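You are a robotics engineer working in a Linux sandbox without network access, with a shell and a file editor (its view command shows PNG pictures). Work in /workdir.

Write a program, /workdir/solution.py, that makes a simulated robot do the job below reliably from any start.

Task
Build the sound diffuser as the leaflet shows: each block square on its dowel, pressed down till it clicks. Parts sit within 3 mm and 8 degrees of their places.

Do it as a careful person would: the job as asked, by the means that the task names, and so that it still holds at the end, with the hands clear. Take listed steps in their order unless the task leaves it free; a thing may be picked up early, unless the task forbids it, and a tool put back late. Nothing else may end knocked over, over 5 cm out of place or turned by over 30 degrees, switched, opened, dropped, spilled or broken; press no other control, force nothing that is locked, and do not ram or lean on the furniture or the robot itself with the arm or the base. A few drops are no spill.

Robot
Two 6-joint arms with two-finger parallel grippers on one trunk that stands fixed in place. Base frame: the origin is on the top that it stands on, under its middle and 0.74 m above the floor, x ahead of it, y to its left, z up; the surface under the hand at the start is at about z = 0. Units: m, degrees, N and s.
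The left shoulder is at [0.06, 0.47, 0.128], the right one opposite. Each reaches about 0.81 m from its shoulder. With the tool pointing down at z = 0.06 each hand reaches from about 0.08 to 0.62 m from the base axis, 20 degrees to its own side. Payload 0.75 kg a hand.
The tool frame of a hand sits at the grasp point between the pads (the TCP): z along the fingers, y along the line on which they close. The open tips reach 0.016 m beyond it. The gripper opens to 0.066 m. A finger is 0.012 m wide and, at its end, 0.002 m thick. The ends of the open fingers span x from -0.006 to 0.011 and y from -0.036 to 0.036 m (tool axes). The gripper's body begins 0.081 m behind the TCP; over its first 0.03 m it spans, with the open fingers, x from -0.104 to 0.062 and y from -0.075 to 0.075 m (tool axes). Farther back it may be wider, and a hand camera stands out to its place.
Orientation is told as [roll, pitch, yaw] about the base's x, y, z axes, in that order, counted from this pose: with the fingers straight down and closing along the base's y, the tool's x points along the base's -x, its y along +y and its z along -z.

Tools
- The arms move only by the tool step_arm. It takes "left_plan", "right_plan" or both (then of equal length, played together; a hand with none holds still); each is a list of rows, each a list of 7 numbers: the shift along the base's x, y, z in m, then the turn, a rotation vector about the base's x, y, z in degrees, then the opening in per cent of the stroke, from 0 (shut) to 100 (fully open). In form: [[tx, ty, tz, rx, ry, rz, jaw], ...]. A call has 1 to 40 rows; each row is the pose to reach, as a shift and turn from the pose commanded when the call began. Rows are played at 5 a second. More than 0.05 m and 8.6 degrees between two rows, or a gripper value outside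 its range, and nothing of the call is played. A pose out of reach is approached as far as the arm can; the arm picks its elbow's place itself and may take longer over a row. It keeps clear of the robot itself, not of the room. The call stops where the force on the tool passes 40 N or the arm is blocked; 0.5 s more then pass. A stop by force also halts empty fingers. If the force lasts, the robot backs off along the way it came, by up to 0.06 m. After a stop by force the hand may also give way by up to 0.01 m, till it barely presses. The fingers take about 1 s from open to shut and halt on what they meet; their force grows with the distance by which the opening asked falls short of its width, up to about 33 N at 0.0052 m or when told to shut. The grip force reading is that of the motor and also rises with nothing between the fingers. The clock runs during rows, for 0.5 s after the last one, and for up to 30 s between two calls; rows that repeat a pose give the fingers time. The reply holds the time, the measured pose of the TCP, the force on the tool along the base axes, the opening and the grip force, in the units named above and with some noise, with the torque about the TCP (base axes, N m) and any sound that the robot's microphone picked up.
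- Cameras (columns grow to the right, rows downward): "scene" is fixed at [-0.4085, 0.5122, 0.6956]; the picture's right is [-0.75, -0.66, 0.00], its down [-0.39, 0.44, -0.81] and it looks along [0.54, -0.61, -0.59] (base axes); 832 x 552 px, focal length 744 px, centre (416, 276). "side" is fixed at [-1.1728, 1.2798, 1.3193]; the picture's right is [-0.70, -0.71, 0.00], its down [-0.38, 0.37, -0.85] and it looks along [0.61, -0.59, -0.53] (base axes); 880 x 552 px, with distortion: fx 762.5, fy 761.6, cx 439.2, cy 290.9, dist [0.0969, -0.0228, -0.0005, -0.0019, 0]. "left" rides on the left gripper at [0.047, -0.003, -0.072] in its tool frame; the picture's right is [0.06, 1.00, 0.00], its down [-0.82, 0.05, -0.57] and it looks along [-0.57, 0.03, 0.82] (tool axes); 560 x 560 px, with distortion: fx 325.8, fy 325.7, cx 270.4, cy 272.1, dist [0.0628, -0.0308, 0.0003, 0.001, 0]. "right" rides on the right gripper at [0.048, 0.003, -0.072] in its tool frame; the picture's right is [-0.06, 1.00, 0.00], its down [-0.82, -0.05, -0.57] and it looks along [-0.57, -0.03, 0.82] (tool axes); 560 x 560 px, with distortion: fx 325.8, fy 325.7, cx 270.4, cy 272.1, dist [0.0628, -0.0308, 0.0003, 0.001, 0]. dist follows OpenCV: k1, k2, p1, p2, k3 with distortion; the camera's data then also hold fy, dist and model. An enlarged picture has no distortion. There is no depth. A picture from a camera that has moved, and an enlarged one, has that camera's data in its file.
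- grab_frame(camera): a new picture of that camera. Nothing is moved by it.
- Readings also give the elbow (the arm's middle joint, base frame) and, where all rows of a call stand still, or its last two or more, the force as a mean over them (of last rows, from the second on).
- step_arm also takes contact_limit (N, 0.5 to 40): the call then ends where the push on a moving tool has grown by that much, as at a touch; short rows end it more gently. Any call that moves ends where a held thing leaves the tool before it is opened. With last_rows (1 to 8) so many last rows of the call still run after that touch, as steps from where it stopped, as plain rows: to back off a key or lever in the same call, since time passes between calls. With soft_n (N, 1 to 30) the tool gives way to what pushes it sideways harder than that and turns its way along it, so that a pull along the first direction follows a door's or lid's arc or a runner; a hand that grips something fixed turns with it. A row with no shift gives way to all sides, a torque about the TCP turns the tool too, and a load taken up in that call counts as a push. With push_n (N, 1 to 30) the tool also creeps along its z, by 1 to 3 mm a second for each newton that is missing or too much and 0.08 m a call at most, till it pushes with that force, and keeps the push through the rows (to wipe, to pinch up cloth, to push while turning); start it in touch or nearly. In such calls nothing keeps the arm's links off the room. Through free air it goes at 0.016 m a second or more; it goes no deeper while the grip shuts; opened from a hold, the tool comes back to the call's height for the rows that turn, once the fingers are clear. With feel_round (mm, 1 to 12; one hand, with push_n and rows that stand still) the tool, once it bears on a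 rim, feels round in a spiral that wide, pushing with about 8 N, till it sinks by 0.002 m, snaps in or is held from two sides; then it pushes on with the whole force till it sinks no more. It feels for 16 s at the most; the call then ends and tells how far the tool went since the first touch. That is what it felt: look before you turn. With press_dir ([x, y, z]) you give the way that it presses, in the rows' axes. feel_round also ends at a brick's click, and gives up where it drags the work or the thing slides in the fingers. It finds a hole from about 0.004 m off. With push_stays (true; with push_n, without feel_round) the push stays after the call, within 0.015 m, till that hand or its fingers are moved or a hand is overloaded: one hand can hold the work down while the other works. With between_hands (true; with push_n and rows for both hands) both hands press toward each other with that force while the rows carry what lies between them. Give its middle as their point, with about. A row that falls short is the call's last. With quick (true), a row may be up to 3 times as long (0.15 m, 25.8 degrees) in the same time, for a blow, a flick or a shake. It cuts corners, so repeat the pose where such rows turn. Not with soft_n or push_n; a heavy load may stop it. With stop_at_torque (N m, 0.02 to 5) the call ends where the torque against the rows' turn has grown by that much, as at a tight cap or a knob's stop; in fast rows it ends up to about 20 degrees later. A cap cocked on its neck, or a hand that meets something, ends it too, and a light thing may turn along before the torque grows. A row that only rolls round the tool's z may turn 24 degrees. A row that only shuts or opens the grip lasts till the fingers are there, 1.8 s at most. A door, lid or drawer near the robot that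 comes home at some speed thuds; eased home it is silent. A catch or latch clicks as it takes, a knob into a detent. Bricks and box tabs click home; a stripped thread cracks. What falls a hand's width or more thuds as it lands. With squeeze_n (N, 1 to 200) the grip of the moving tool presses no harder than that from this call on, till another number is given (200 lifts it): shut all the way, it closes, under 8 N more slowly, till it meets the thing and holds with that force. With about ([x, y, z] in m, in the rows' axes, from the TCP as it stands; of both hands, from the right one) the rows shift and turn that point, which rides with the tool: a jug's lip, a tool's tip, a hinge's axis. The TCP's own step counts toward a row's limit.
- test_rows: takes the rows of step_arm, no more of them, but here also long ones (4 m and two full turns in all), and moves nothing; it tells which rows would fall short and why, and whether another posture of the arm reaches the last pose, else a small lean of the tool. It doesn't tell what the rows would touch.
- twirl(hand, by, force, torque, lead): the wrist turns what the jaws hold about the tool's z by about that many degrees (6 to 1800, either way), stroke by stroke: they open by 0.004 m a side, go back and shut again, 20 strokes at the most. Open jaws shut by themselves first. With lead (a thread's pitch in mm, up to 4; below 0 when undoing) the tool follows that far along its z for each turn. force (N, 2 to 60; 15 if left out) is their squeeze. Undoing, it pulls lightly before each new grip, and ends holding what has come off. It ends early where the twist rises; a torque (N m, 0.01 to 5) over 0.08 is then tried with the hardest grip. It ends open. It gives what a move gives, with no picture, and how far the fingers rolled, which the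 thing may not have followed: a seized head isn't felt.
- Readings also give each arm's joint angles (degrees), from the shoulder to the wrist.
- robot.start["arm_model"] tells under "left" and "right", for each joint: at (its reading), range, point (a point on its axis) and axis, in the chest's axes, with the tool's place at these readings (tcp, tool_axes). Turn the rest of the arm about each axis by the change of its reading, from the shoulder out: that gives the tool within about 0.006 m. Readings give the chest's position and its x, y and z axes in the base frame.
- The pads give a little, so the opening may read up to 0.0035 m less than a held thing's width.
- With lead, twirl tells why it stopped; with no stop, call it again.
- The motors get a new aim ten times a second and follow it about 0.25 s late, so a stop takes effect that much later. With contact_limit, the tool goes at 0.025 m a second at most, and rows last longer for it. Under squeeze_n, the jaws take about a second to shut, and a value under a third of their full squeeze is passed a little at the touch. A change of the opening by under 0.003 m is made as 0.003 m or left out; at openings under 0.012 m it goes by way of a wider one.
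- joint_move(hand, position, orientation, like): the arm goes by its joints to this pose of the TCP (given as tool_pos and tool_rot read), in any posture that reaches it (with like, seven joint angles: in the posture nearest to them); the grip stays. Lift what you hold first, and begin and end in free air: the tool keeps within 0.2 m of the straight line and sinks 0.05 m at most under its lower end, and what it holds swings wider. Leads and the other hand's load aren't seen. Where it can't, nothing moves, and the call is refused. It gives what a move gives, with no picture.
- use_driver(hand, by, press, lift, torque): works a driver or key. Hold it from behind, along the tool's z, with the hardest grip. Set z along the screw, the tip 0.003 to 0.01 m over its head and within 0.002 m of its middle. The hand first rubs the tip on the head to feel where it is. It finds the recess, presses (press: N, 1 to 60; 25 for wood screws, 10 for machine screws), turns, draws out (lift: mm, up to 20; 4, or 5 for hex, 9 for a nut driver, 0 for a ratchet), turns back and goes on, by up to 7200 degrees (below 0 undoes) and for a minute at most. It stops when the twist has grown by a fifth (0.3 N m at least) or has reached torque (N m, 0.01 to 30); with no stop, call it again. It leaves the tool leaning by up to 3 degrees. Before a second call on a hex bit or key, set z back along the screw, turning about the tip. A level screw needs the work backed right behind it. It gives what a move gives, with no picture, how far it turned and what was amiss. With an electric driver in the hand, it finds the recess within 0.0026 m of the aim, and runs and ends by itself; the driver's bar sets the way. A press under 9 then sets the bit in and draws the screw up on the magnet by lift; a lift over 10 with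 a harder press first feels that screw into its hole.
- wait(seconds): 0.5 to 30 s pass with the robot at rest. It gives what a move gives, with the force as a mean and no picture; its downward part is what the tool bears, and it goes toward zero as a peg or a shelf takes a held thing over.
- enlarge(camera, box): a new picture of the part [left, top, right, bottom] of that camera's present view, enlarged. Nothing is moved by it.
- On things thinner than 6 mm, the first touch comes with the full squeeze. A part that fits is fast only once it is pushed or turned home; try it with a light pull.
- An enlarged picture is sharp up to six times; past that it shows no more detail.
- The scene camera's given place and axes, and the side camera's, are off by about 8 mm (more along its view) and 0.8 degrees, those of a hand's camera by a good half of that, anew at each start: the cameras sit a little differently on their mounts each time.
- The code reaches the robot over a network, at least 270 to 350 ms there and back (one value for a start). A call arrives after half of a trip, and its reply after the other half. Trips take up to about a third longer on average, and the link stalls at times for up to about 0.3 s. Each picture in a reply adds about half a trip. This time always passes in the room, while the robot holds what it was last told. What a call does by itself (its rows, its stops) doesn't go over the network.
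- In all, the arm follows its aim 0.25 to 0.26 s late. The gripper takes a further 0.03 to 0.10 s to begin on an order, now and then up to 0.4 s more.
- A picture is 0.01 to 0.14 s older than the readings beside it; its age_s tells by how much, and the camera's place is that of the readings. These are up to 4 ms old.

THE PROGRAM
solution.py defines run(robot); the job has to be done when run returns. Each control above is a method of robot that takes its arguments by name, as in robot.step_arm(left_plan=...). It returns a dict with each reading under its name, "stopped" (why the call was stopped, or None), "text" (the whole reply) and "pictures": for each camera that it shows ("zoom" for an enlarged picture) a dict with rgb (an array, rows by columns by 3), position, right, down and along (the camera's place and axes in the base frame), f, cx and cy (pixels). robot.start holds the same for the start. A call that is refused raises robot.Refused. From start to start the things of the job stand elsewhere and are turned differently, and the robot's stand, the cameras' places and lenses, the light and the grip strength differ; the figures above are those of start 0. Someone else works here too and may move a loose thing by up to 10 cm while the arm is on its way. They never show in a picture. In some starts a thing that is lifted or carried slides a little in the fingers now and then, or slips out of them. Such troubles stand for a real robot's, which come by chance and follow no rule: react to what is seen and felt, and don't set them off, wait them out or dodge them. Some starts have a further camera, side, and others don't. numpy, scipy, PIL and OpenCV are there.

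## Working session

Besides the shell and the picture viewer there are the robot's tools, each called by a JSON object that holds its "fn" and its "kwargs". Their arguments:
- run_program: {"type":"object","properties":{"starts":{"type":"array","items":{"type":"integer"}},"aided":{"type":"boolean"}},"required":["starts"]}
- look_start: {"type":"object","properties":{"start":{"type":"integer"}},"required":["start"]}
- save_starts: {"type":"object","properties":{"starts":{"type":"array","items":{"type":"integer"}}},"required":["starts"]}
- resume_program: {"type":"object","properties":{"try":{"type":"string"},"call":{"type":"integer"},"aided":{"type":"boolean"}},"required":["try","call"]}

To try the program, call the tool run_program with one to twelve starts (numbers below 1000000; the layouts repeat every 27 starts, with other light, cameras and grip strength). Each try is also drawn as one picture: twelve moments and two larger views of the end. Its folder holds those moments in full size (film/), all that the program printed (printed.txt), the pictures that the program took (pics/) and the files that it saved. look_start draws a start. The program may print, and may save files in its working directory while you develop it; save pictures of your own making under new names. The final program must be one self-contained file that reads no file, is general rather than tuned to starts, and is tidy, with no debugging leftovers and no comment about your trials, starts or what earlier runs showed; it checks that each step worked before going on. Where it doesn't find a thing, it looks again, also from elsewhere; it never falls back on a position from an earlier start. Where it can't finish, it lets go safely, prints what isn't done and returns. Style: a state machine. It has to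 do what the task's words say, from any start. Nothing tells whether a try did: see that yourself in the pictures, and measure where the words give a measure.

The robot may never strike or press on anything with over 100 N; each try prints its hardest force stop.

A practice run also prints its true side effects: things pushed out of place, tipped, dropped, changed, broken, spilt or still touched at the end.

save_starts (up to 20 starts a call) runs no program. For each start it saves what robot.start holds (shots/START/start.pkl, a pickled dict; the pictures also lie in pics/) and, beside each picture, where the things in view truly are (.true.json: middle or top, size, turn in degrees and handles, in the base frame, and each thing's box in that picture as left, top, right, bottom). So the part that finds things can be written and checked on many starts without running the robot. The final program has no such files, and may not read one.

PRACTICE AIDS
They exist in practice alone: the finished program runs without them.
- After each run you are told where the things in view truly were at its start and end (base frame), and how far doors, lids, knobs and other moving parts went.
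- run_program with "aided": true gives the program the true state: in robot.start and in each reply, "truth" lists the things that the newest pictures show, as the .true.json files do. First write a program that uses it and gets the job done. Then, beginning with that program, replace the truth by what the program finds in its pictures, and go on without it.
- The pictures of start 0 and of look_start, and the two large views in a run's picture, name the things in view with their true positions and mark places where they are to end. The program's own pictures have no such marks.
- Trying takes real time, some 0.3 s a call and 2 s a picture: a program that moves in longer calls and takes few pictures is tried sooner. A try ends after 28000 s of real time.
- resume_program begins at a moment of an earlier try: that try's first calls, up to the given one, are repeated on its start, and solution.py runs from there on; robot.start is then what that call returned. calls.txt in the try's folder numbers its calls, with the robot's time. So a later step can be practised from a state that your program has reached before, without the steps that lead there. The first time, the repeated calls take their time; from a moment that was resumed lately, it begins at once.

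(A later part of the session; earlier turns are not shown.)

{"fn": "run_program", "kwargs": {"starts": [0,1,2,3,4,5,8,9,11,16,18,19]}}

```text
start 0: the program ran to its end; ended at 179 s after 76 calls; force stops 0; side effects: df cream1 is still touched; picture: runs/022_start0/film.png
truly, at the start (base frame, m): dowel board middle [0.336, 0.01, 0.02], turned -90.0 degrees; cream block middle [0.392, 0.184, 0.015], turned 127.0 degrees; cream block middle [0.4, -0.17, 0.015], turned -36.0 degrees; cream block middle [0.121, 0.105, 0.015], turned -60.0 degrees; cream block middle [0.046, -0.321, 0.015], turned -71.0 degrees; yellow block middle [0.451, -0.455, 0.019], turned -12.0 degrees; yellow block middle [0.121, 0.025, 0.019], turned 114.0 degrees; yellow block middle [0.289, -0.156, 0.019], turned -35.0 degrees; yellow block middle [0.217, 0.187, 0.019], turned 126.0 degrees; red block middle [0.123, -0.111, 0.019], turned -164.0 degrees; red block middle [0.498, -0.364, 0.019], turned -50.0 degrees; red block middle [0.356, -0.516, 0.019], turned -156.0 degrees; red block middle [0.221, 0.279, 0.019], turned -41.0 degrees; teal block middle [0.484, -0.003, 0.019], turned -93.0 degrees; teal block middle [0.348, 0.27, 0.019], turned -142.0 degrees; teal block middle [0.258, -0.365, 0.019], turned 51.0 degrees
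truly, at the end (base frame, m): dowel board middle [0.336, 0.01, 0.02], turned -90.0 degrees; cream block middle [0.39, 0.185, 0.048], turned 126.0 degrees; cream block middle [0.4, -0.17, 0.015], turned -36.0 degrees; cream block middle [0.121, 0.105, 0.015], turned -60.0 degrees; cream block middle [0.046, -0.321, 0.015], turned -71.0 degrees; yellow block middle [0.451, -0.455, 0.019], turned -12.0 degrees; yellow block middle [0.121, 0.025, 0.019], turned 114.0 degrees; yellow block middle [0.289, -0.156, 0.019], turned -35.0 degrees; yellow block middle [0.217, 0.187, 0.019], turned 126.0 degrees; red block middle [0.123, -0.111, 0.019], turned -164.0 degrees; red block middle [0.498, -0.364, 0.019], turned -50.0 degrees; red block middle [0.356, -0.516, 0.019], turned -156.0 degrees; red block middle [0.221, 0.279, 0.019], turned -41.0 degrees; teal block middle [0.484, -0.003, 0.019], turned -93.0 degrees; teal block middle [0.348, 0.27, 0.019], turned -142.0 degrees; teal block middle [0.258, -0.365, 0.019], turned 51.0 degrees
Traceback (most recent call last):
  File "solution.py", line 1854, in run
    try: _JOB.run()
         ~~~~~~~~^^
  File "solution.py", line 1299, in run
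    state = state()
  File "solution.py", line 1644, in take
    self.check_hold(as_it_lay)
    ~~~~~~~~~~~~~~~^^^^^^^^^^^
  File "solution.py", line 1814, in g
    b=before(self,*a,**k) if before else None
      ~~~~~~^^^^^^^^^^^^^
TypeError: _install.<locals>.<lambda>() takes 1 positional argument but 2 were given

seated 0 cpu 18

start 1: the program ran to its end; ended at 198 s after 76 calls; force stops 0; side effects: df cream4 is still touched; picture: runs/022_start1/film.png
truly, at the start (base frame, m): dowel board middle [0.237, 0.036, 0.02], turned 91.0 degrees; cream block middle [0.315, 0.222, 0.015], turned -83.0 degrees; cream block middle [0.149, -0.176, 0.015], turned -39.0 degrees; cream block middle [0.178, 0.229, 0.015], turned 150.0 degrees; cream block middle [0.397, -0.081, 0.015], turned 31.0 degrees; yellow block middle [0.476, -0.358, 0.019], turned -8.0 degrees; yellow block middle [0.097, 0.26, 0.019], turned 153.0 degrees; yellow block middle [0.494, -0.08, 0.019], turned 177.0 degrees; yellow block middle [0.488, 0.177, 0.019], turned 0.0 degrees; red block middle [0.393, -0.199, 0.019], turned -106.0 degrees; red block middle [0.137, -0.252, 0.019], turned 179.0 degrees; red block middle [0.236, -0.37, 0.019], turned -85.0 degrees; red block middle [0.495, 0.354, 0.019], turned -144.0 degrees; teal block middle [0.478, 0.083, 0.019], turned -86.0 degrees; teal block middle [0.403, 0.257, 0.019], turned -159.0 degrees; teal block middle [0.449, -0.49, 0.019], turned -162.0 degrees
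truly, at the end (base frame, m): dowel board middle [0.237, 0.036, 0.02], turned 91.0 degrees; cream block middle [0.315, 0.222, 0.015], turned -83.0 degrees; cream block middle [0.149, -0.176, 0.015], turned -39.0 degrees; cream block middle [0.178, 0.229, 0.015], turned 150.0 degrees; cream block middle [0.396, -0.082, 0.051], turned 31.0 degrees; yellow block middle [0.476, -0.358, 0.019], turned -8.0 degrees; yellow block middle [0.097, 0.26, 0.019], turned 153.0 degrees; yellow block middle [0.494, -0.08, 0.019], turned 177.0 degrees; yellow block middle [0.488, 0.177, 0.019], turned 0.0 degrees; red block middle [0.393, -0.199, 0.019], turned -106.0 degrees; red block middle [0.137, -0.252, 0.019], turned 179.0 degrees; red block middle [0.236, -0.37, 0.019], turned -85.0 degrees; red block middle [0.495, 0.354, 0.019], turned -144.0 degrees; teal block middle [0.478, 0.083, 0.019], turned -86.0 degrees; teal block middle [0.403, 0.257, 0.019], turned -159.0 degrees; teal block middle [0.449, -0.49, 0.019], turned -162.0 degrees
Traceback (most recent call last):
  File "solution.py", line 1854, in run
    try: _JOB.run()
         ~~~~~~~~^^
  File "solution.py", line 1299, in run
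    state = state()
  File "solution.py", line 1644, in take
    self.check_hold(as_it_lay)
    ~~~~~~~~~~~~~~~^^^^^^^^^^^
  File "solution.py", line 1814, in g
    b=before(self,*a,**k) if before else None
      ~~~~~~^^^^^^^^^^^^^
TypeError: _install.<locals>.<lambda>() takes 1 positional argument but 2 were given

seated 0 cpu 18

start 2: the program ran to its end; ended at 187 s after 75 calls; force stops 0; side effects: df cream3 is still touched; picture: runs/022_start2/film.png
truly, at the start (base frame, m): dowel board middle [0.331, 0.0, 0.02], turned -92.0 degrees; cream block middle [0.191, -0.153, 0.015], turned -3.0 degrees; cream block middle [0.118, 0.061, 0.015], turned -86.0 degrees; cream block middle [0.333, 0.256, 0.015], turned 176.0 degrees; cream block middle [0.156, -0.232, 0.015], turned 33.0 degrees; yellow block middle [0.098, -0.134, 0.019], turned -39.0 degrees; yellow block middle [0.189, 0.25, 0.019], turned -95.0 degrees; yellow block middle [0.473, -0.458, 0.019], turned 175.0 degrees; yellow block middle [0.119, 0.14, 0.019], turned 72.0 degrees; red block middle [0.298, -0.222, 0.019], turned -56.0 degrees; red block middle [0.27, -0.447, 0.019], turned 130.0 degrees; red block middle [0.109, -0.337, 0.019], turned 155.0 degrees; red block middle [0.094, 0.272, 0.019], turned -73.0 degrees; teal block middle [0.327, -0.309, 0.019], turned 10.0 degrees; teal block middle [0.337, 0.169, 0.019], turned -12.0 degrees; teal block middle [0.142, -0.027, 0.019], turned -36.0 degrees
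truly, at the end (base frame, m): dowel board middle [0.331, 0.0, 0.02], turned -92.0 degrees; cream block middle [0.191, -0.153, 0.015], turned -3.0 degrees; cream block middle [0.118, 0.061, 0.015], turned -86.0 degrees; cream block middle [0.334, 0.257, 0.05], turned 177.0 degrees; cream block middle [0.156, -0.232, 0.015], turned 33.0 degrees; yellow block middle [0.098, -0.134, 0.019], turned -39.0 degrees; yellow block middle [0.189, 0.25, 0.019], turned -95.0 degrees; yellow block middle [0.473, -0.458, 0.019], turned 175.0 degrees; yellow block middle [0.119, 0.14, 0.019], turned 72.0 degrees; red block middle [0.298, -0.222, 0.019], turned -56.0 degrees; red block middle [0.27, -0.447, 0.019], turned 130.0 degrees; red block middle [0.109, -0.337, 0.019], turned 155.0 degrees; red block middle [0.094, 0.272, 0.019], turned -73.0 degrees; teal block middle [0.327, -0.309, 0.019], turned 10.0 degrees; teal block middle [0.337, 0.169, 0.019], turned -12.0 degrees; teal block middle [0.142, -0.027, 0.019], turned -36.0 degrees
Traceback (most recent call last):
  File "solution.py", line 1854, in run
    try: _JOB.run()
         ~~~~~~~~^^
  File "solution.py", line 1299, in run
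    state = state()
  File "solution.py", line 1644, in take
    self.check_hold(as_it_lay)
    ~~~~~~~~~~~~~~~^^^^^^^^^^^
  File "solution.py", line 1814, in g
    b=before(self,*a,**k) if before else None
      ~~~~~~^^^^^^^^^^^^^
TypeError: _install.<locals>.<lambda>() takes 1 positional argument but 2 were given

seated 0 cpu 18

start 3: the program ran to its end; ended at 193 s after 75 calls; force stops 0; side effects: df cream1 is still touched; picture: runs/022_start3/film.png
truly, at the start (base frame, m): dowel board middle [0.323, 0.001, 0.02], turned -92.0 degrees; cream block middle [0.317, 0.181, 0.015], turned 60.0 degrees; cream block middle [0.579, -0.316, 0.015], turned -116.0 degrees; cream block middle [0.522, 0.368, 0.015], turned -136.0 degrees; cream block middle [0.12, -0.044, 0.015], turned -37.0 degrees; yellow block middle [0.414, -0.254, 0.019], turned -179.0 degrees; yellow block middle [0.426, 0.248, 0.019], turned -165.0 degrees; yellow block middle [0.343, -0.174, 0.019], turned -154.0 degrees; yellow block middle [0.198, 0.169, 0.019], turned 94.0 degrees; red block middle [0.315, -0.252, 0.019], turned 6.0 degrees; red block middle [0.25, -0.493, 0.019], turned 148.0 degrees; red block middle [0.081, -0.231, 0.019], turned 160.0 degrees; red block middle [0.057, 0.111, 0.019], turned -110.0 degrees; teal block middle [0.345, -0.397, 0.019], turned 98.0 degrees; teal block middle [0.369, 0.311, 0.019], turned 178.0 degrees; teal block middle [0.496, -0.131, 0.019], turned -114.0 degrees
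truly, at the end (base frame, m): dowel board middle [0.323, 0.001, 0.02], turned -92.0 degrees; cream block middle [0.317, 0.182, 0.049], turned 59.0 degrees; cream block middle [0.579, -0.316, 0.015], turned -116.0 degrees; cream block middle [0.522, 0.368, 0.015], turned -136.0 degrees; cream block middle [0.12, -0.044, 0.015], turned -37.0 degrees; yellow block middle [0.414, -0.254, 0.019], turned -179.0 degrees; yellow block middle [0.426, 0.248, 0.019], turned -165.0 degrees; yellow block middle [0.343, -0.174, 0.019], turned -154.0 degrees; yellow block middle [0.198, 0.169, 0.019], turned 94.0 degrees; red block middle [0.315, -0.252, 0.019], turned 6.0 degrees; red block middle [0.25, -0.493, 0.019], turned 148.0 degrees; red block middle [0.081, -0.231, 0.019], turned 160.0 degrees; red block middle [0.057, 0.111, 0.019], turned -110.0 degrees; teal block middle [0.345, -0.397, 0.019], turned 98.0 degrees; teal block middle [0.369, 0.311, 0.019], turned 178.0 degrees; teal block middle [0.496, -0.131, 0.019], turned -114.0 degrees
Traceback (most recent call last):
  File "solution.py", line 1854, in run
    try: _JOB.run()
         ~~~~~~~~^^
  File "solution.py", line 1299, in run
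    state = state()
  File "solution.py", line 1644, in take
    self.check_hold(as_it_lay)
    ~~~~~~~~~~~~~~~^^^^^^^^^^^
  File "solution.py", line 1814, in g
    b=before(self,*a,**k) if before else None
      ~~~~~~^^^^^^^^^^^^^
TypeError: _install.<locals>.<lambda>() takes 1 positional argument but 2 were given

seated 0 cpu 17

start 4: the program ran to its end; ended at 187 s after 75 calls; force stops 0; side effects: df cream1 is still touched; picture: runs/022_start4/film.png
truly, at the start (base frame, m): dowel board middle [0.286, 0.06, 0.02], turned -90.0 degrees; cream block middle [0.383, 0.318, 0.015], turned -29.0 degrees; cream block middle [0.438, -0.157, 0.015], turned 109.0 degrees; cream block middle [0.201, 0.325, 0.015], turned 36.0 degrees; cream block middle [0.154, -0.352, 0.015], turned -152.0 degrees; yellow block middle [0.267, -0.315, 0.019], turned -171.0 degrees; yellow block middle [0.061, 0.248, 0.019], turned -99.0 degrees; yellow block middle [0.303, -0.135, 0.019], turned -42.0 degrees; yellow block middle [0.417, 0.226, 0.019], turned -7.0 degrees; red block middle [0.114, -0.001, 0.019], turned 147.0 degrees; red block middle [0.326, -0.209, 0.019], turned 1.0 degrees; red block middle [0.432, -0.331, 0.019], turned 100.0 degrees; red block middle [0.27, 0.25, 0.019], turned -11.0 degrees; teal block middle [0.427, -0.249, 0.019], turned -155.0 degrees; teal block middle [0.086, 0.14, 0.019], turned 134.0 degrees; teal block middle [0.114, -0.267, 0.019], turned -160.0 degrees
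truly, at the end (base frame, m): dowel board middle [0.286, 0.06, 0.02], turned -90.0 degrees; cream block middle [0.383, 0.318, 0.05], turned -29.0 degrees; cream block middle [0.438, -0.157, 0.015], turned 109.0 degrees; cream block middle [0.201, 0.325, 0.015], turned 36.0 degrees; cream block middle [0.154, -0.352, 0.015], turned -152.0 degrees; yellow block middle [0.267, -0.315, 0.019], turned -171.0 degrees; yellow block middle [0.061, 0.248, 0.019], turned -99.0 degrees; yellow block middle [0.303, -0.135, 0.019], turned -42.0 degrees; yellow block middle [0.417, 0.226, 0.019], turned -7.0 degrees; red block middle [0.114, -0.001, 0.019], turned 147.0 degrees; red block middle [0.326, -0.209, 0.019], turned 1.0 degrees; red block middle [0.432, -0.331, 0.019], turned 100.0 degrees; red block middle [0.27, 0.25, 0.019], turned -11.0 degrees; teal block middle [0.427, -0.249, 0.019], turned -155.0 degrees; teal block middle [0.086, 0.14, 0.019], turned 134.0 degrees; teal block middle [0.114, -0.267, 0.019], turned -160.0 degrees
Traceback (most recent call last):
  File "solution.py", line 1854, in run
    try: _JOB.run()
         ~~~~~~~~^^
  File "solution.py", line 1299, in run
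    state = state()
  File "solution.py", line 1644, in take
    self.check_hold(as_it_lay)
    ~~~~~~~~~~~~~~~^^^^^^^^^^^
  File "solution.py", line 1814, in g
    b=before(self,*a,**k) if before else None
      ~~~~~~^^^^^^^^^^^^^
TypeError: _install.<locals>.<lambda>() takes 1 positional argument but 2 were given

seated 0 cpu 17

start 5: the program ran to its end; ended at 192 s after 74 calls; force stops 0; side effects: df cream4 is still touched; picture: runs/022_start5/film.png
truly, at the start (base frame, m): dowel board middle [0.336, 0.06, 0.02], turned -90.0 degrees; cream block middle [0.103, 0.279, 0.015], turned 73.0 degrees; cream block middle [0.264, -0.225, 0.015], turned -53.0 degrees; cream block middle [0.381, 0.288, 0.015], turned 105.0 degrees; cream block middle [0.156, 0.004, 0.015], turned -127.0 degrees; yellow block middle [0.068, -0.14, 0.019], turned 125.0 degrees; yellow block middle [0.451, 0.245, 0.019], turned -21.0 degrees; yellow block middle [0.153, -0.151, 0.019], turned 83.0 degrees; yellow block middle [0.227, 0.26, 0.019], turned -15.0 degrees; red block middle [0.321, -0.11, 0.019], turned 51.0 degrees; red block middle [0.342, -0.434, 0.019], turned 4.0 degrees; red block middle [0.457, -0.363, 0.019], turned 36.0 degrees; red block middle [0.164, 0.111, 0.019], turned 3.0 degrees; teal block middle [0.116, -0.245, 0.019], turned 117.0 degrees; teal block middle [0.502, 0.41, 0.019], turned -154.0 degrees; teal block middle [0.431, -0.248, 0.019], turned -32.0 degrees
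truly, at the end (base frame, m): dowel board middle [0.336, 0.06, 0.02], turned -90.0 degrees; cream block middle [0.103, 0.279, 0.015], turned 73.0 degrees; cream block middle [0.264, -0.225, 0.015], turned -53.0 degrees; cream block middle [0.381, 0.288, 0.015], turned 105.0 degrees; cream block middle [0.156, 0.005, 0.049], turned -127.0 degrees; yellow block middle [0.068, -0.14, 0.019], turned 125.0 degrees; yellow block middle [0.451, 0.245, 0.019], turned -21.0 degrees; yellow block middle [0.153, -0.151, 0.019], turned 83.0 degrees; yellow block middle [0.227, 0.26, 0.019], turned -15.0 degrees; red block middle [0.321, -0.11, 0.019], turned 51.0 degrees; red block middle [0.342, -0.434, 0.019], turned 4.0 degrees; red block middle [0.457, -0.363, 0.019], turned 36.0 degrees; red block middle [0.164, 0.111, 0.019], turned 3.0 degrees; teal block middle [0.116, -0.245, 0.019], turned 117.0 degrees; teal block middle [0.502, 0.41, 0.019], turned -154.0 degrees; teal block middle [0.431, -0.248, 0.019], turned -32.0 degrees
Traceback (most recent call last):
  File "solution.py", line 1854, in run
    try: _JOB.run()
         ~~~~~~~~^^
  File "solution.py", line 1299, in run
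    state = state()
  File "solution.py", line 1644, in take
    self.check_hold(as_it_lay)
    ~~~~~~~~~~~~~~~^^^^^^^^^^^
  File "solution.py", line 1814, in g
    b=before(self,*a,**k) if before else None
      ~~~~~~^^^^^^^^^^^^^
TypeError: _install.<locals>.<lambda>() takes 1 positional argument but 2 were given

seated 0 cpu 17

start 8: the program ran to its end; ended at 197 s after 78 calls; force stops 0; side effects: df cream1 is still touched; picture: runs/022_start8/film.png
truly, at the start (base frame, m): dowel board middle [0.336, 0.01, 0.02], turned -90.0 degrees; cream block middle [0.264, 0.276, 0.015], turned -87.0 degrees; cream block middle [0.123, 0.169, 0.015], turned 16.0 degrees; cream block middle [0.18, 0.252, 0.015], turned -180.0 degrees; cream block middle [0.373, -0.383, 0.015], turned -47.0 degrees; yellow block middle [0.271, -0.246, 0.019], turned 58.0 degrees; yellow block middle [0.118, -0.055, 0.019], turned 25.0 degrees; yellow block middle [0.146, -0.17, 0.019], turned -176.0 degrees; yellow block middle [0.562, 0.27, 0.019], turned 160.0 degrees; red block middle [0.137, -0.312, 0.019], turned 97.0 degrees; red block middle [0.22, -0.148, 0.019], turned -101.0 degrees; red block middle [0.305, -0.454, 0.019], turned 102.0 degrees; red block middle [0.404, 0.226, 0.019], turned 62.0 degrees; teal block middle [0.608, -0.342, 0.019], turned 31.0 degrees; teal block middle [0.116, 0.023, 0.019], turned 19.0 degrees; teal block middle [0.486, -0.016, 0.019], turned 47.0 degrees
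truly, at the end (base frame, m): dowel board middle [0.336, 0.01, 0.02], turned -90.0 degrees; cream block middle [0.263, 0.276, 0.049], turned -87.0 degrees; cream block middle [0.123, 0.169, 0.015], turned 16.0 degrees; cream block middle [0.18, 0.252, 0.015], turned -180.0 degrees; cream block middle [0.373, -0.383, 0.015], turned -47.0 degrees; yellow block middle [0.271, -0.246, 0.019], turned 58.0 degrees; yellow block middle [0.118, -0.055, 0.019], turned 25.0 degrees; yellow block middle [0.146, -0.17, 0.019], turned -176.0 degrees; yellow block middle [0.562, 0.27, 0.019], turned 160.0 degrees; red block middle [0.137, -0.312, 0.019], turned 97.0 degrees; red block middle [0.22, -0.148, 0.019], turned -101.0 degrees; red block middle [0.305, -0.454, 0.019], turned 102.0 degrees; red block middle [0.404, 0.226, 0.019], turned 62.0 degrees; teal block middle [0.608, -0.342, 0.019], turned 31.0 degrees; teal block middle [0.116, 0.023, 0.019], turned 19.0 degrees; teal block middle [0.486, -0.016, 0.019], turned 47.0 degrees
Traceback (most recent call last):
  File "solution.py", line 1854, in run
    try: _JOB.run()
         ~~~~~~~~^^
  File "solution.py", line 1299, in run
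    state = state()
  File "solution.py", line 1644, in take
    self.check_hold(as_it_lay)
    ~~~~~~~~~~~~~~~^^^^^^^^^^^
  File "solution.py", line 1814, in g
    b=before(self,*a,**k) if before else None
      ~~~~~~^^^^^^^^^^^^^
TypeError: _install.<locals>.<lambda>() takes 1 positional argument but 2 were given

seated 0 cpu 18

start 9: the program ran to its end; ended at 177 s after 75 calls; force stops 0; side effects: df cream1 is still touched; picture: runs/022_start9/film.png
truly, at the start (base frame, m): dowel board middle [0.336, 0.01, 0.02], turned -90.0 degrees; cream block middle [0.489, 0.084, 0.015], turned -15.0 degrees; cream block middle [0.171, -0.387, 0.015], turned 73.0 degrees; cream block middle [0.408, 0.166, 0.015], turned 26.0 degrees; cream block middle [0.163, -0.044, 0.015], turned 30.0 degrees; yellow block middle [0.269, -0.476, 0.019], turned -78.0 degrees; yellow block middle [0.437, 0.284, 0.019], turned 91.0 degrees; yellow block middle [0.159, -0.216, 0.019], turned -72.0 degrees; yellow block middle [0.154, 0.058, 0.019], turned 124.0 degrees; red block middle [0.418, -0.346, 0.019], turned 152.0 degrees; red block middle [0.317, -0.352, 0.019], turned 26.0 degrees; red block middle [0.38, -0.444, 0.019], turned 122.0 degrees; red block middle [0.156, 0.296, 0.019], turned 112.0 degrees; teal block middle [0.249, -0.263, 0.019], turned 62.0 degrees; teal block middle [0.607, 0.306, 0.019], turned 143.0 degrees; teal block middle [0.053, -0.15, 0.019], turned 13.0 degrees
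truly, at the end (base frame, m): dowel board middle [0.336, 0.01, 0.02], turned -90.0 degrees; cream block middle [0.489, 0.083, 0.051], turned -15.0 degrees; cream block middle [0.171, -0.387, 0.015], turned 73.0 degrees; cream block middle [0.408, 0.166, 0.015], turned 26.0 degrees; cream block middle [0.163, -0.044, 0.015], turned 30.0 degrees; yellow block middle [0.269, -0.476, 0.019], turned -78.0 degrees; yellow block middle [0.437, 0.284, 0.019], turned 91.0 degrees; yellow block middle [0.159, -0.216, 0.019], turned -72.0 degrees; yellow block middle [0.154, 0.058, 0.019], turned 124.0 degrees; red block middle [0.418, -0.346, 0.019], turned 152.0 degrees; red block middle [0.317, -0.352, 0.019], turned 26.0 degrees; red block middle [0.38, -0.444, 0.019], turned 122.0 degrees; red block middle [0.156, 0.296, 0.019], turned 112.0 degrees; teal block middle [0.249, -0.263, 0.019], turned 62.0 degrees; teal block middle [0.607, 0.306, 0.019], turned 143.0 degrees; teal block middle [0.053, -0.15, 0.019], turned 13.0 degrees
Traceback (most recent call last):
  File "solution.py", line 1854, in run
    try: _JOB.run()
         ~~~~~~~~^^
  File "solution.py", line 1299, in run
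    state = state()
  File "solution.py", line 1644, in take
    self.check_hold(as_it_lay)
    ~~~~~~~~~~~~~~~^^^^^^^^^^^
  File "solution.py", line 1814, in g
    b=before(self,*a,**k) if before else None
      ~~~~~~^^^^^^^^^^^^^
TypeError: _install.<locals>.<lambda>() takes 1 positional argument but 2 were given

seated 0 cpu 17

start 11: the program ran to its end; ended at 189 s after 75 calls; force stops 0; side effects: df cream3 is still touched; picture: runs/022_start11/film.png
truly, at the start (base frame, m): dowel board middle [0.336, 0.06, 0.02], turned -90.0 degrees; cream block middle [0.114, 0.358, 0.015], turned -108.0 degrees; cream block middle [0.183, -0.24, 0.015], turned 136.0 degrees; cream block middle [0.306, 0.352, 0.015], turned 93.0 degrees; cream block middle [0.243, -0.173, 0.015], turned 88.0 degrees; yellow block middle [0.133, -0.057, 0.019], turned -115.0 degrees; yellow block middle [0.154, 0.185, 0.019], turned -146.0 degrees; yellow block middle [0.313, -0.222, 0.019], turned -87.0 degrees; yellow block middle [0.475, 0.251, 0.019], turned -147.0 degrees; red block middle [0.324, -0.122, 0.019], turned 87.0 degrees; red block middle [0.242, -0.38, 0.019], turned -159.0 degrees; red block middle [0.419, -0.236, 0.019], turned -146.0 degrees; red block middle [0.533, 0.351, 0.019], turned -127.0 degrees; teal block middle [0.462, -0.102, 0.019], turned 127.0 degrees; teal block middle [0.16, 0.062, 0.019], turned -116.0 degrees; teal block middle [0.404, -0.318, 0.019], turned -2.0 degrees
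truly, at the end (base frame, m): dowel board middle [0.336, 0.06, 0.02], turned -90.0 degrees; cream block middle [0.114, 0.358, 0.015], turned -108.0 degrees; cream block middle [0.183, -0.24, 0.015], turned 136.0 degrees; cream block middle [0.306, 0.352, 0.05], turned 93.0 degrees; cream block middle [0.243, -0.173, 0.015], turned 88.0 degrees; yellow block middle [0.133, -0.057, 0.019], turned -115.0 degrees; yellow block middle [0.154, 0.185, 0.019], turned -146.0 degrees; yellow block middle [0.313, -0.222, 0.019], turned -87.0 degrees; yellow block middle [0.475, 0.251, 0.019], turned -147.0 degrees; red block middle [0.324, -0.122, 0.019], turned 87.0 degrees; red block middle [0.242, -0.38, 0.019], turned -159.0 degrees; red block middle [0.419, -0.236, 0.019], turned -146.0 degrees; red block middle [0.533, 0.351, 0.019], turned -127.0 degrees; teal block middle [0.462, -0.102, 0.019], turned 127.0 degrees; teal block middle [0.16, 0.062, 0.019], turned -116.0 degrees; teal block middle [0.404, -0.318, 0.019], turned -2.0 degrees
Traceback (most recent call last):
  File "solution.py", line 1854, in run
    try: _JOB.run()
         ~~~~~~~~^^
  File "solution.py", line 1299, in run
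    state = state()
  File "solution.py", line 1644, in take
    self.check_hold(as_it_lay)
    ~~~~~~~~~~~~~~~^^^^^^^^^^^
  File "solution.py", line 1814, in g
    b=before(self,*a,**k) if before else None
      ~~~~~~^^^^^^^^^^^^^
TypeError: _install.<locals>.<lambda>() takes 1 positional argument but 2 were given

seated 0 cpu 18

start 16: the program ran to its end; ended at 197 s after 75 calls; force stops 0; side effects: df cream1 is still touched; picture: runs/022_start16/film.png
truly, at the start (base frame, m): dowel board middle [0.195, 0.021, 0.02], turned -17.0 degrees; cream block middle [0.48, 0.113, 0.015], turned -93.0 degrees; cream block middle [0.179, -0.177, 0.015], turned -137.0 degrees; cream block middle [0.225, 0.221, 0.015], turned -99.0 degrees; cream block middle [0.389, -0.107, 0.015], turned -106.0 degrees; yellow block middle [0.047, -0.253, 0.019], turned 67.0 degrees; yellow block middle [0.479, 0.012, 0.019], turned -146.0 degrees; yellow block middle [0.086, -0.171, 0.019], turned 160.0 degrees; yellow block middle [0.331, 0.22, 0.019], turned -62.0 degrees; red block middle [0.269, -0.309, 0.019], turned -103.0 degrees; red block middle [0.51, -0.295, 0.019], turned 94.0 degrees; red block middle [0.187, -0.405, 0.019], turned -69.0 degrees; red block middle [0.427, 0.233, 0.019], turned -74.0 degrees; teal block middle [0.416, -0.216, 0.019], turned 85.0 degrees; teal block middle [0.401, 0.071, 0.019], turned 131.0 degrees; teal block middle [0.526, -0.416, 0.019], turned 104.0 degrees
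truly, at the end (base frame, m): dowel board middle [0.195, 0.021, 0.02], turned -17.0 degrees; cream block middle [0.479, 0.114, 0.048], turned -94.0 degrees; cream block middle [0.179, -0.177, 0.015], turned -137.0 degrees; cream block middle [0.225, 0.221, 0.015], turned -99.0 degrees; cream block middle [0.389, -0.107, 0.015], turned -106.0 degrees; yellow block middle [0.047, -0.253, 0.019], turned 67.0 degrees; yellow block middle [0.479, 0.012, 0.019], turned -146.0 degrees; yellow block middle [0.086, -0.171, 0.019], turned 160.0 degrees; yellow block middle [0.331, 0.22, 0.019], turned -62.0 degrees; red block middle [0.269, -0.309, 0.019], turned -103.0 degrees; red block middle [0.51, -0.295, 0.019], turned 94.0 degrees; red block middle [0.187, -0.405, 0.019], turned -69.0 degrees; red block middle [0.427, 0.233, 0.019], turned -74.0 degrees; teal block middle [0.416, -0.216, 0.019], turned 85.0 degrees; teal block middle [0.401, 0.071, 0.019], turned 131.0 degrees; teal block middle [0.526, -0.416, 0.019], turned 104.0 degrees
Traceback (most recent call last):
  File "solution.py", line 1854, in run
    try: _JOB.run()
         ~~~~~~~~^^
  File "solution.py", line 1299, in run
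    state = state()
  File "solution.py", line 1644, in take
    self.check_hold(as_it_lay)
    ~~~~~~~~~~~~~~~^^^^^^^^^^^
  File "solution.py", line 1814, in g
    b=before(self,*a,**k) if before else None
      ~~~~~~^^^^^^^^^^^^^
TypeError: _install.<locals>.<lambda>() takes 1 positional argument but 2 were given

seated 0 cpu 19

start 18: the program ran to its end; ended at 274 s after 113 calls; force stops 0; side effects: df cream2 is still touched; picture: runs/022_start18/film.png
truly, at the start (base frame, m): dowel board middle [0.283, 0.04, 0.02], turned -174.0 degrees; cream block middle [0.211, 0.211, 0.015], turned 26.0 degrees; cream block middle [0.171, -0.179, 0.015], turned -165.0 degrees; cream block middle [0.332, 0.302, 0.015], turned 129.0 degrees; cream block middle [0.293, -0.492, 0.015], turned -10.0 degrees; yellow block middle [0.367, -0.175, 0.019], turned -170.0 degrees; yellow block middle [0.467, 0.087, 0.019], turned 74.0 degrees; yellow block middle [0.167, -0.265, 0.019], turned -144.0 degrees; yellow block middle [0.601, 0.284, 0.019], turned 60.0 degrees; red block middle [0.635, -0.286, 0.019], turned -4.0 degrees; red block middle [0.282, -0.135, 0.019], turned -60.0 degrees; red block middle [0.09, -0.141, 0.019], turned -92.0 degrees; red block middle [0.328, 0.218, 0.019], turned 94.0 degrees; teal block middle [0.468, -0.139, 0.019], turned -22.0 degrees; teal block middle [0.183, 0.289, 0.019], turned -173.0 degrees; teal block middle [0.41, -0.503, 0.019], turned 141.0 degrees
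truly, at the end (base frame, m): dowel board middle [0.283, 0.04, 0.02], turned -174.0 degrees; cream block middle [0.211, 0.211, 0.015], turned 26.0 degrees; cream block middle [0.171, -0.18, 0.049], turned -166.0 degrees; cream block middle [0.332, 0.302, 0.015], turned 129.0 degrees; cream block middle [0.293, -0.492, 0.015], turned -10.0 degrees; yellow block middle [0.367, -0.175, 0.019], turned -170.0 degrees; yellow block middle [0.467, 0.087, 0.019], turned 74.0 degrees; yellow block middle [0.167, -0.265, 0.019], turned -144.0 degrees; yellow block middle [0.601, 0.284, 0.019], turned 60.0 degrees; red block middle [0.635, -0.286, 0.019], turned -4.0 degrees; red block middle [0.282, -0.135, 0.019], turned -60.0 degrees; red block middle [0.09, -0.141, 0.019], turned -92.0 degrees; red block middle [0.328, 0.218, 0.019], turned 94.0 degrees; teal block middle [0.468, -0.139, 0.019], turned -22.0 degrees; teal block middle [0.183, 0.289, 0.019], turned -173.0 degrees; teal block middle [0.41, -0.503, 0.019], turned 141.0 degrees
Traceback (most recent call last):
  File "solution.py", line 1854, in run
    try: _JOB.run()
         ~~~~~~~~^^
  File "solution.py", line 1299, in run
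    state = state()
  File "solution.py", line 1644, in take
    self.check_hold(as_it_lay)
    ~~~~~~~~~~~~~~~^^^^^^^^^^^
  File "solution.py", line 1814, in g
    b=before(self,*a,**k) if before else None
      ~~~~~~^^^^^^^^^^^^^
TypeError: _install.<locals>.<lambda>() takes 1 positional argument but 2 were given

seated 0 cpu 30

start 19: the program ran to its end; ended at 189 s after 78 calls; force stops 0; side effects: df cream3 is still touched; picture: runs/022_start19/film.png
truly, at the start (base frame, m): dowel board middle [0.352, 0.028, 0.02], turned -87.0 degrees; cream block middle [0.528, 0.312, 0.015], turned -99.0 degrees; cream block middle [0.351, -0.323, 0.015], turned -41.0 degrees; cream block middle [0.401, 0.314, 0.015], turned 179.0 degrees; cream block middle [0.178, -0.055, 0.015], turned 67.0 degrees; yellow block middle [0.123, -0.299, 0.019], turned -48.0 degrees; yellow block middle [0.245, 0.265, 0.019], turned -169.0 degrees; yellow block middle [0.406, -0.445, 0.019], turned 127.0 degrees; yellow block middle [0.319, 0.308, 0.019], turned 8.0 degrees; red block middle [0.279, -0.405, 0.019], turned 175.0 degrees; red block middle [0.366, -0.174, 0.019], turned 89.0 degrees; red block middle [0.553, -0.26, 0.019], turned -47.0 degrees; red block middle [0.147, 0.022, 0.019], turned -175.0 degrees; teal block middle [0.472, -0.149, 0.019], turned 16.0 degrees; teal block middle [0.401, 0.212, 0.019], turned -51.0 degrees; teal block middle [0.111, -0.198, 0.019], turned 152.0 degrees
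truly, at the end (base frame, m): dowel board middle [0.352, 0.028, 0.02], turned -87.0 degrees; cream block middle [0.528, 0.312, 0.015], turned -99.0 degrees; cream block middle [0.351, -0.323, 0.015], turned -41.0 degrees; cream block middle [0.402, 0.314, 0.05], turned 180.0 degrees; cream block middle [0.178, -0.055, 0.015], turned 67.0 degrees; yellow block middle [0.123, -0.299, 0.019], turned -48.0 degrees; yellow block middle [0.245, 0.265, 0.019], turned -169.0 degrees; yellow block middle [0.406, -0.445, 0.019], turned 127.0 degrees; yellow block middle [0.319, 0.308, 0.019], turned 8.0 degrees; red block middle [0.279, -0.405, 0.019], turned 175.0 degrees; red block middle [0.366, -0.174, 0.019], turned 89.0 degrees; red block middle [0.553, -0.26, 0.019], turned -47.0 degrees; red block middle [0.147, 0.022, 0.019], turned -175.0 degrees; teal block middle [0.472, -0.149, 0.019], turned 16.0 degrees; teal block middle [0.401, 0.212, 0.019], turned -51.0 degrees; teal block middle [0.111, -0.198, 0.019], turned 152.0 degrees
Traceback (most recent call last):
  File "solution.py", line 1854, in run
    try: _JOB.run()
         ~~~~~~~~^^
  File "solution.py", line 1299, in run
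    state = state()
  File "solution.py", line 1644, in take
    self.check_hold(as_it_lay)
    ~~~~~~~~~~~~~~~^^^^^^^^^^^
  File "solution.py", line 1814, in g
    b=before(self,*a,**k) if before else None
      ~~~~~~^^^^^^^^^^^^^
TypeError: _install.<locals>.<lambda>() takes 1 positional argument but 2 were given

seated 0 cpu 19
```

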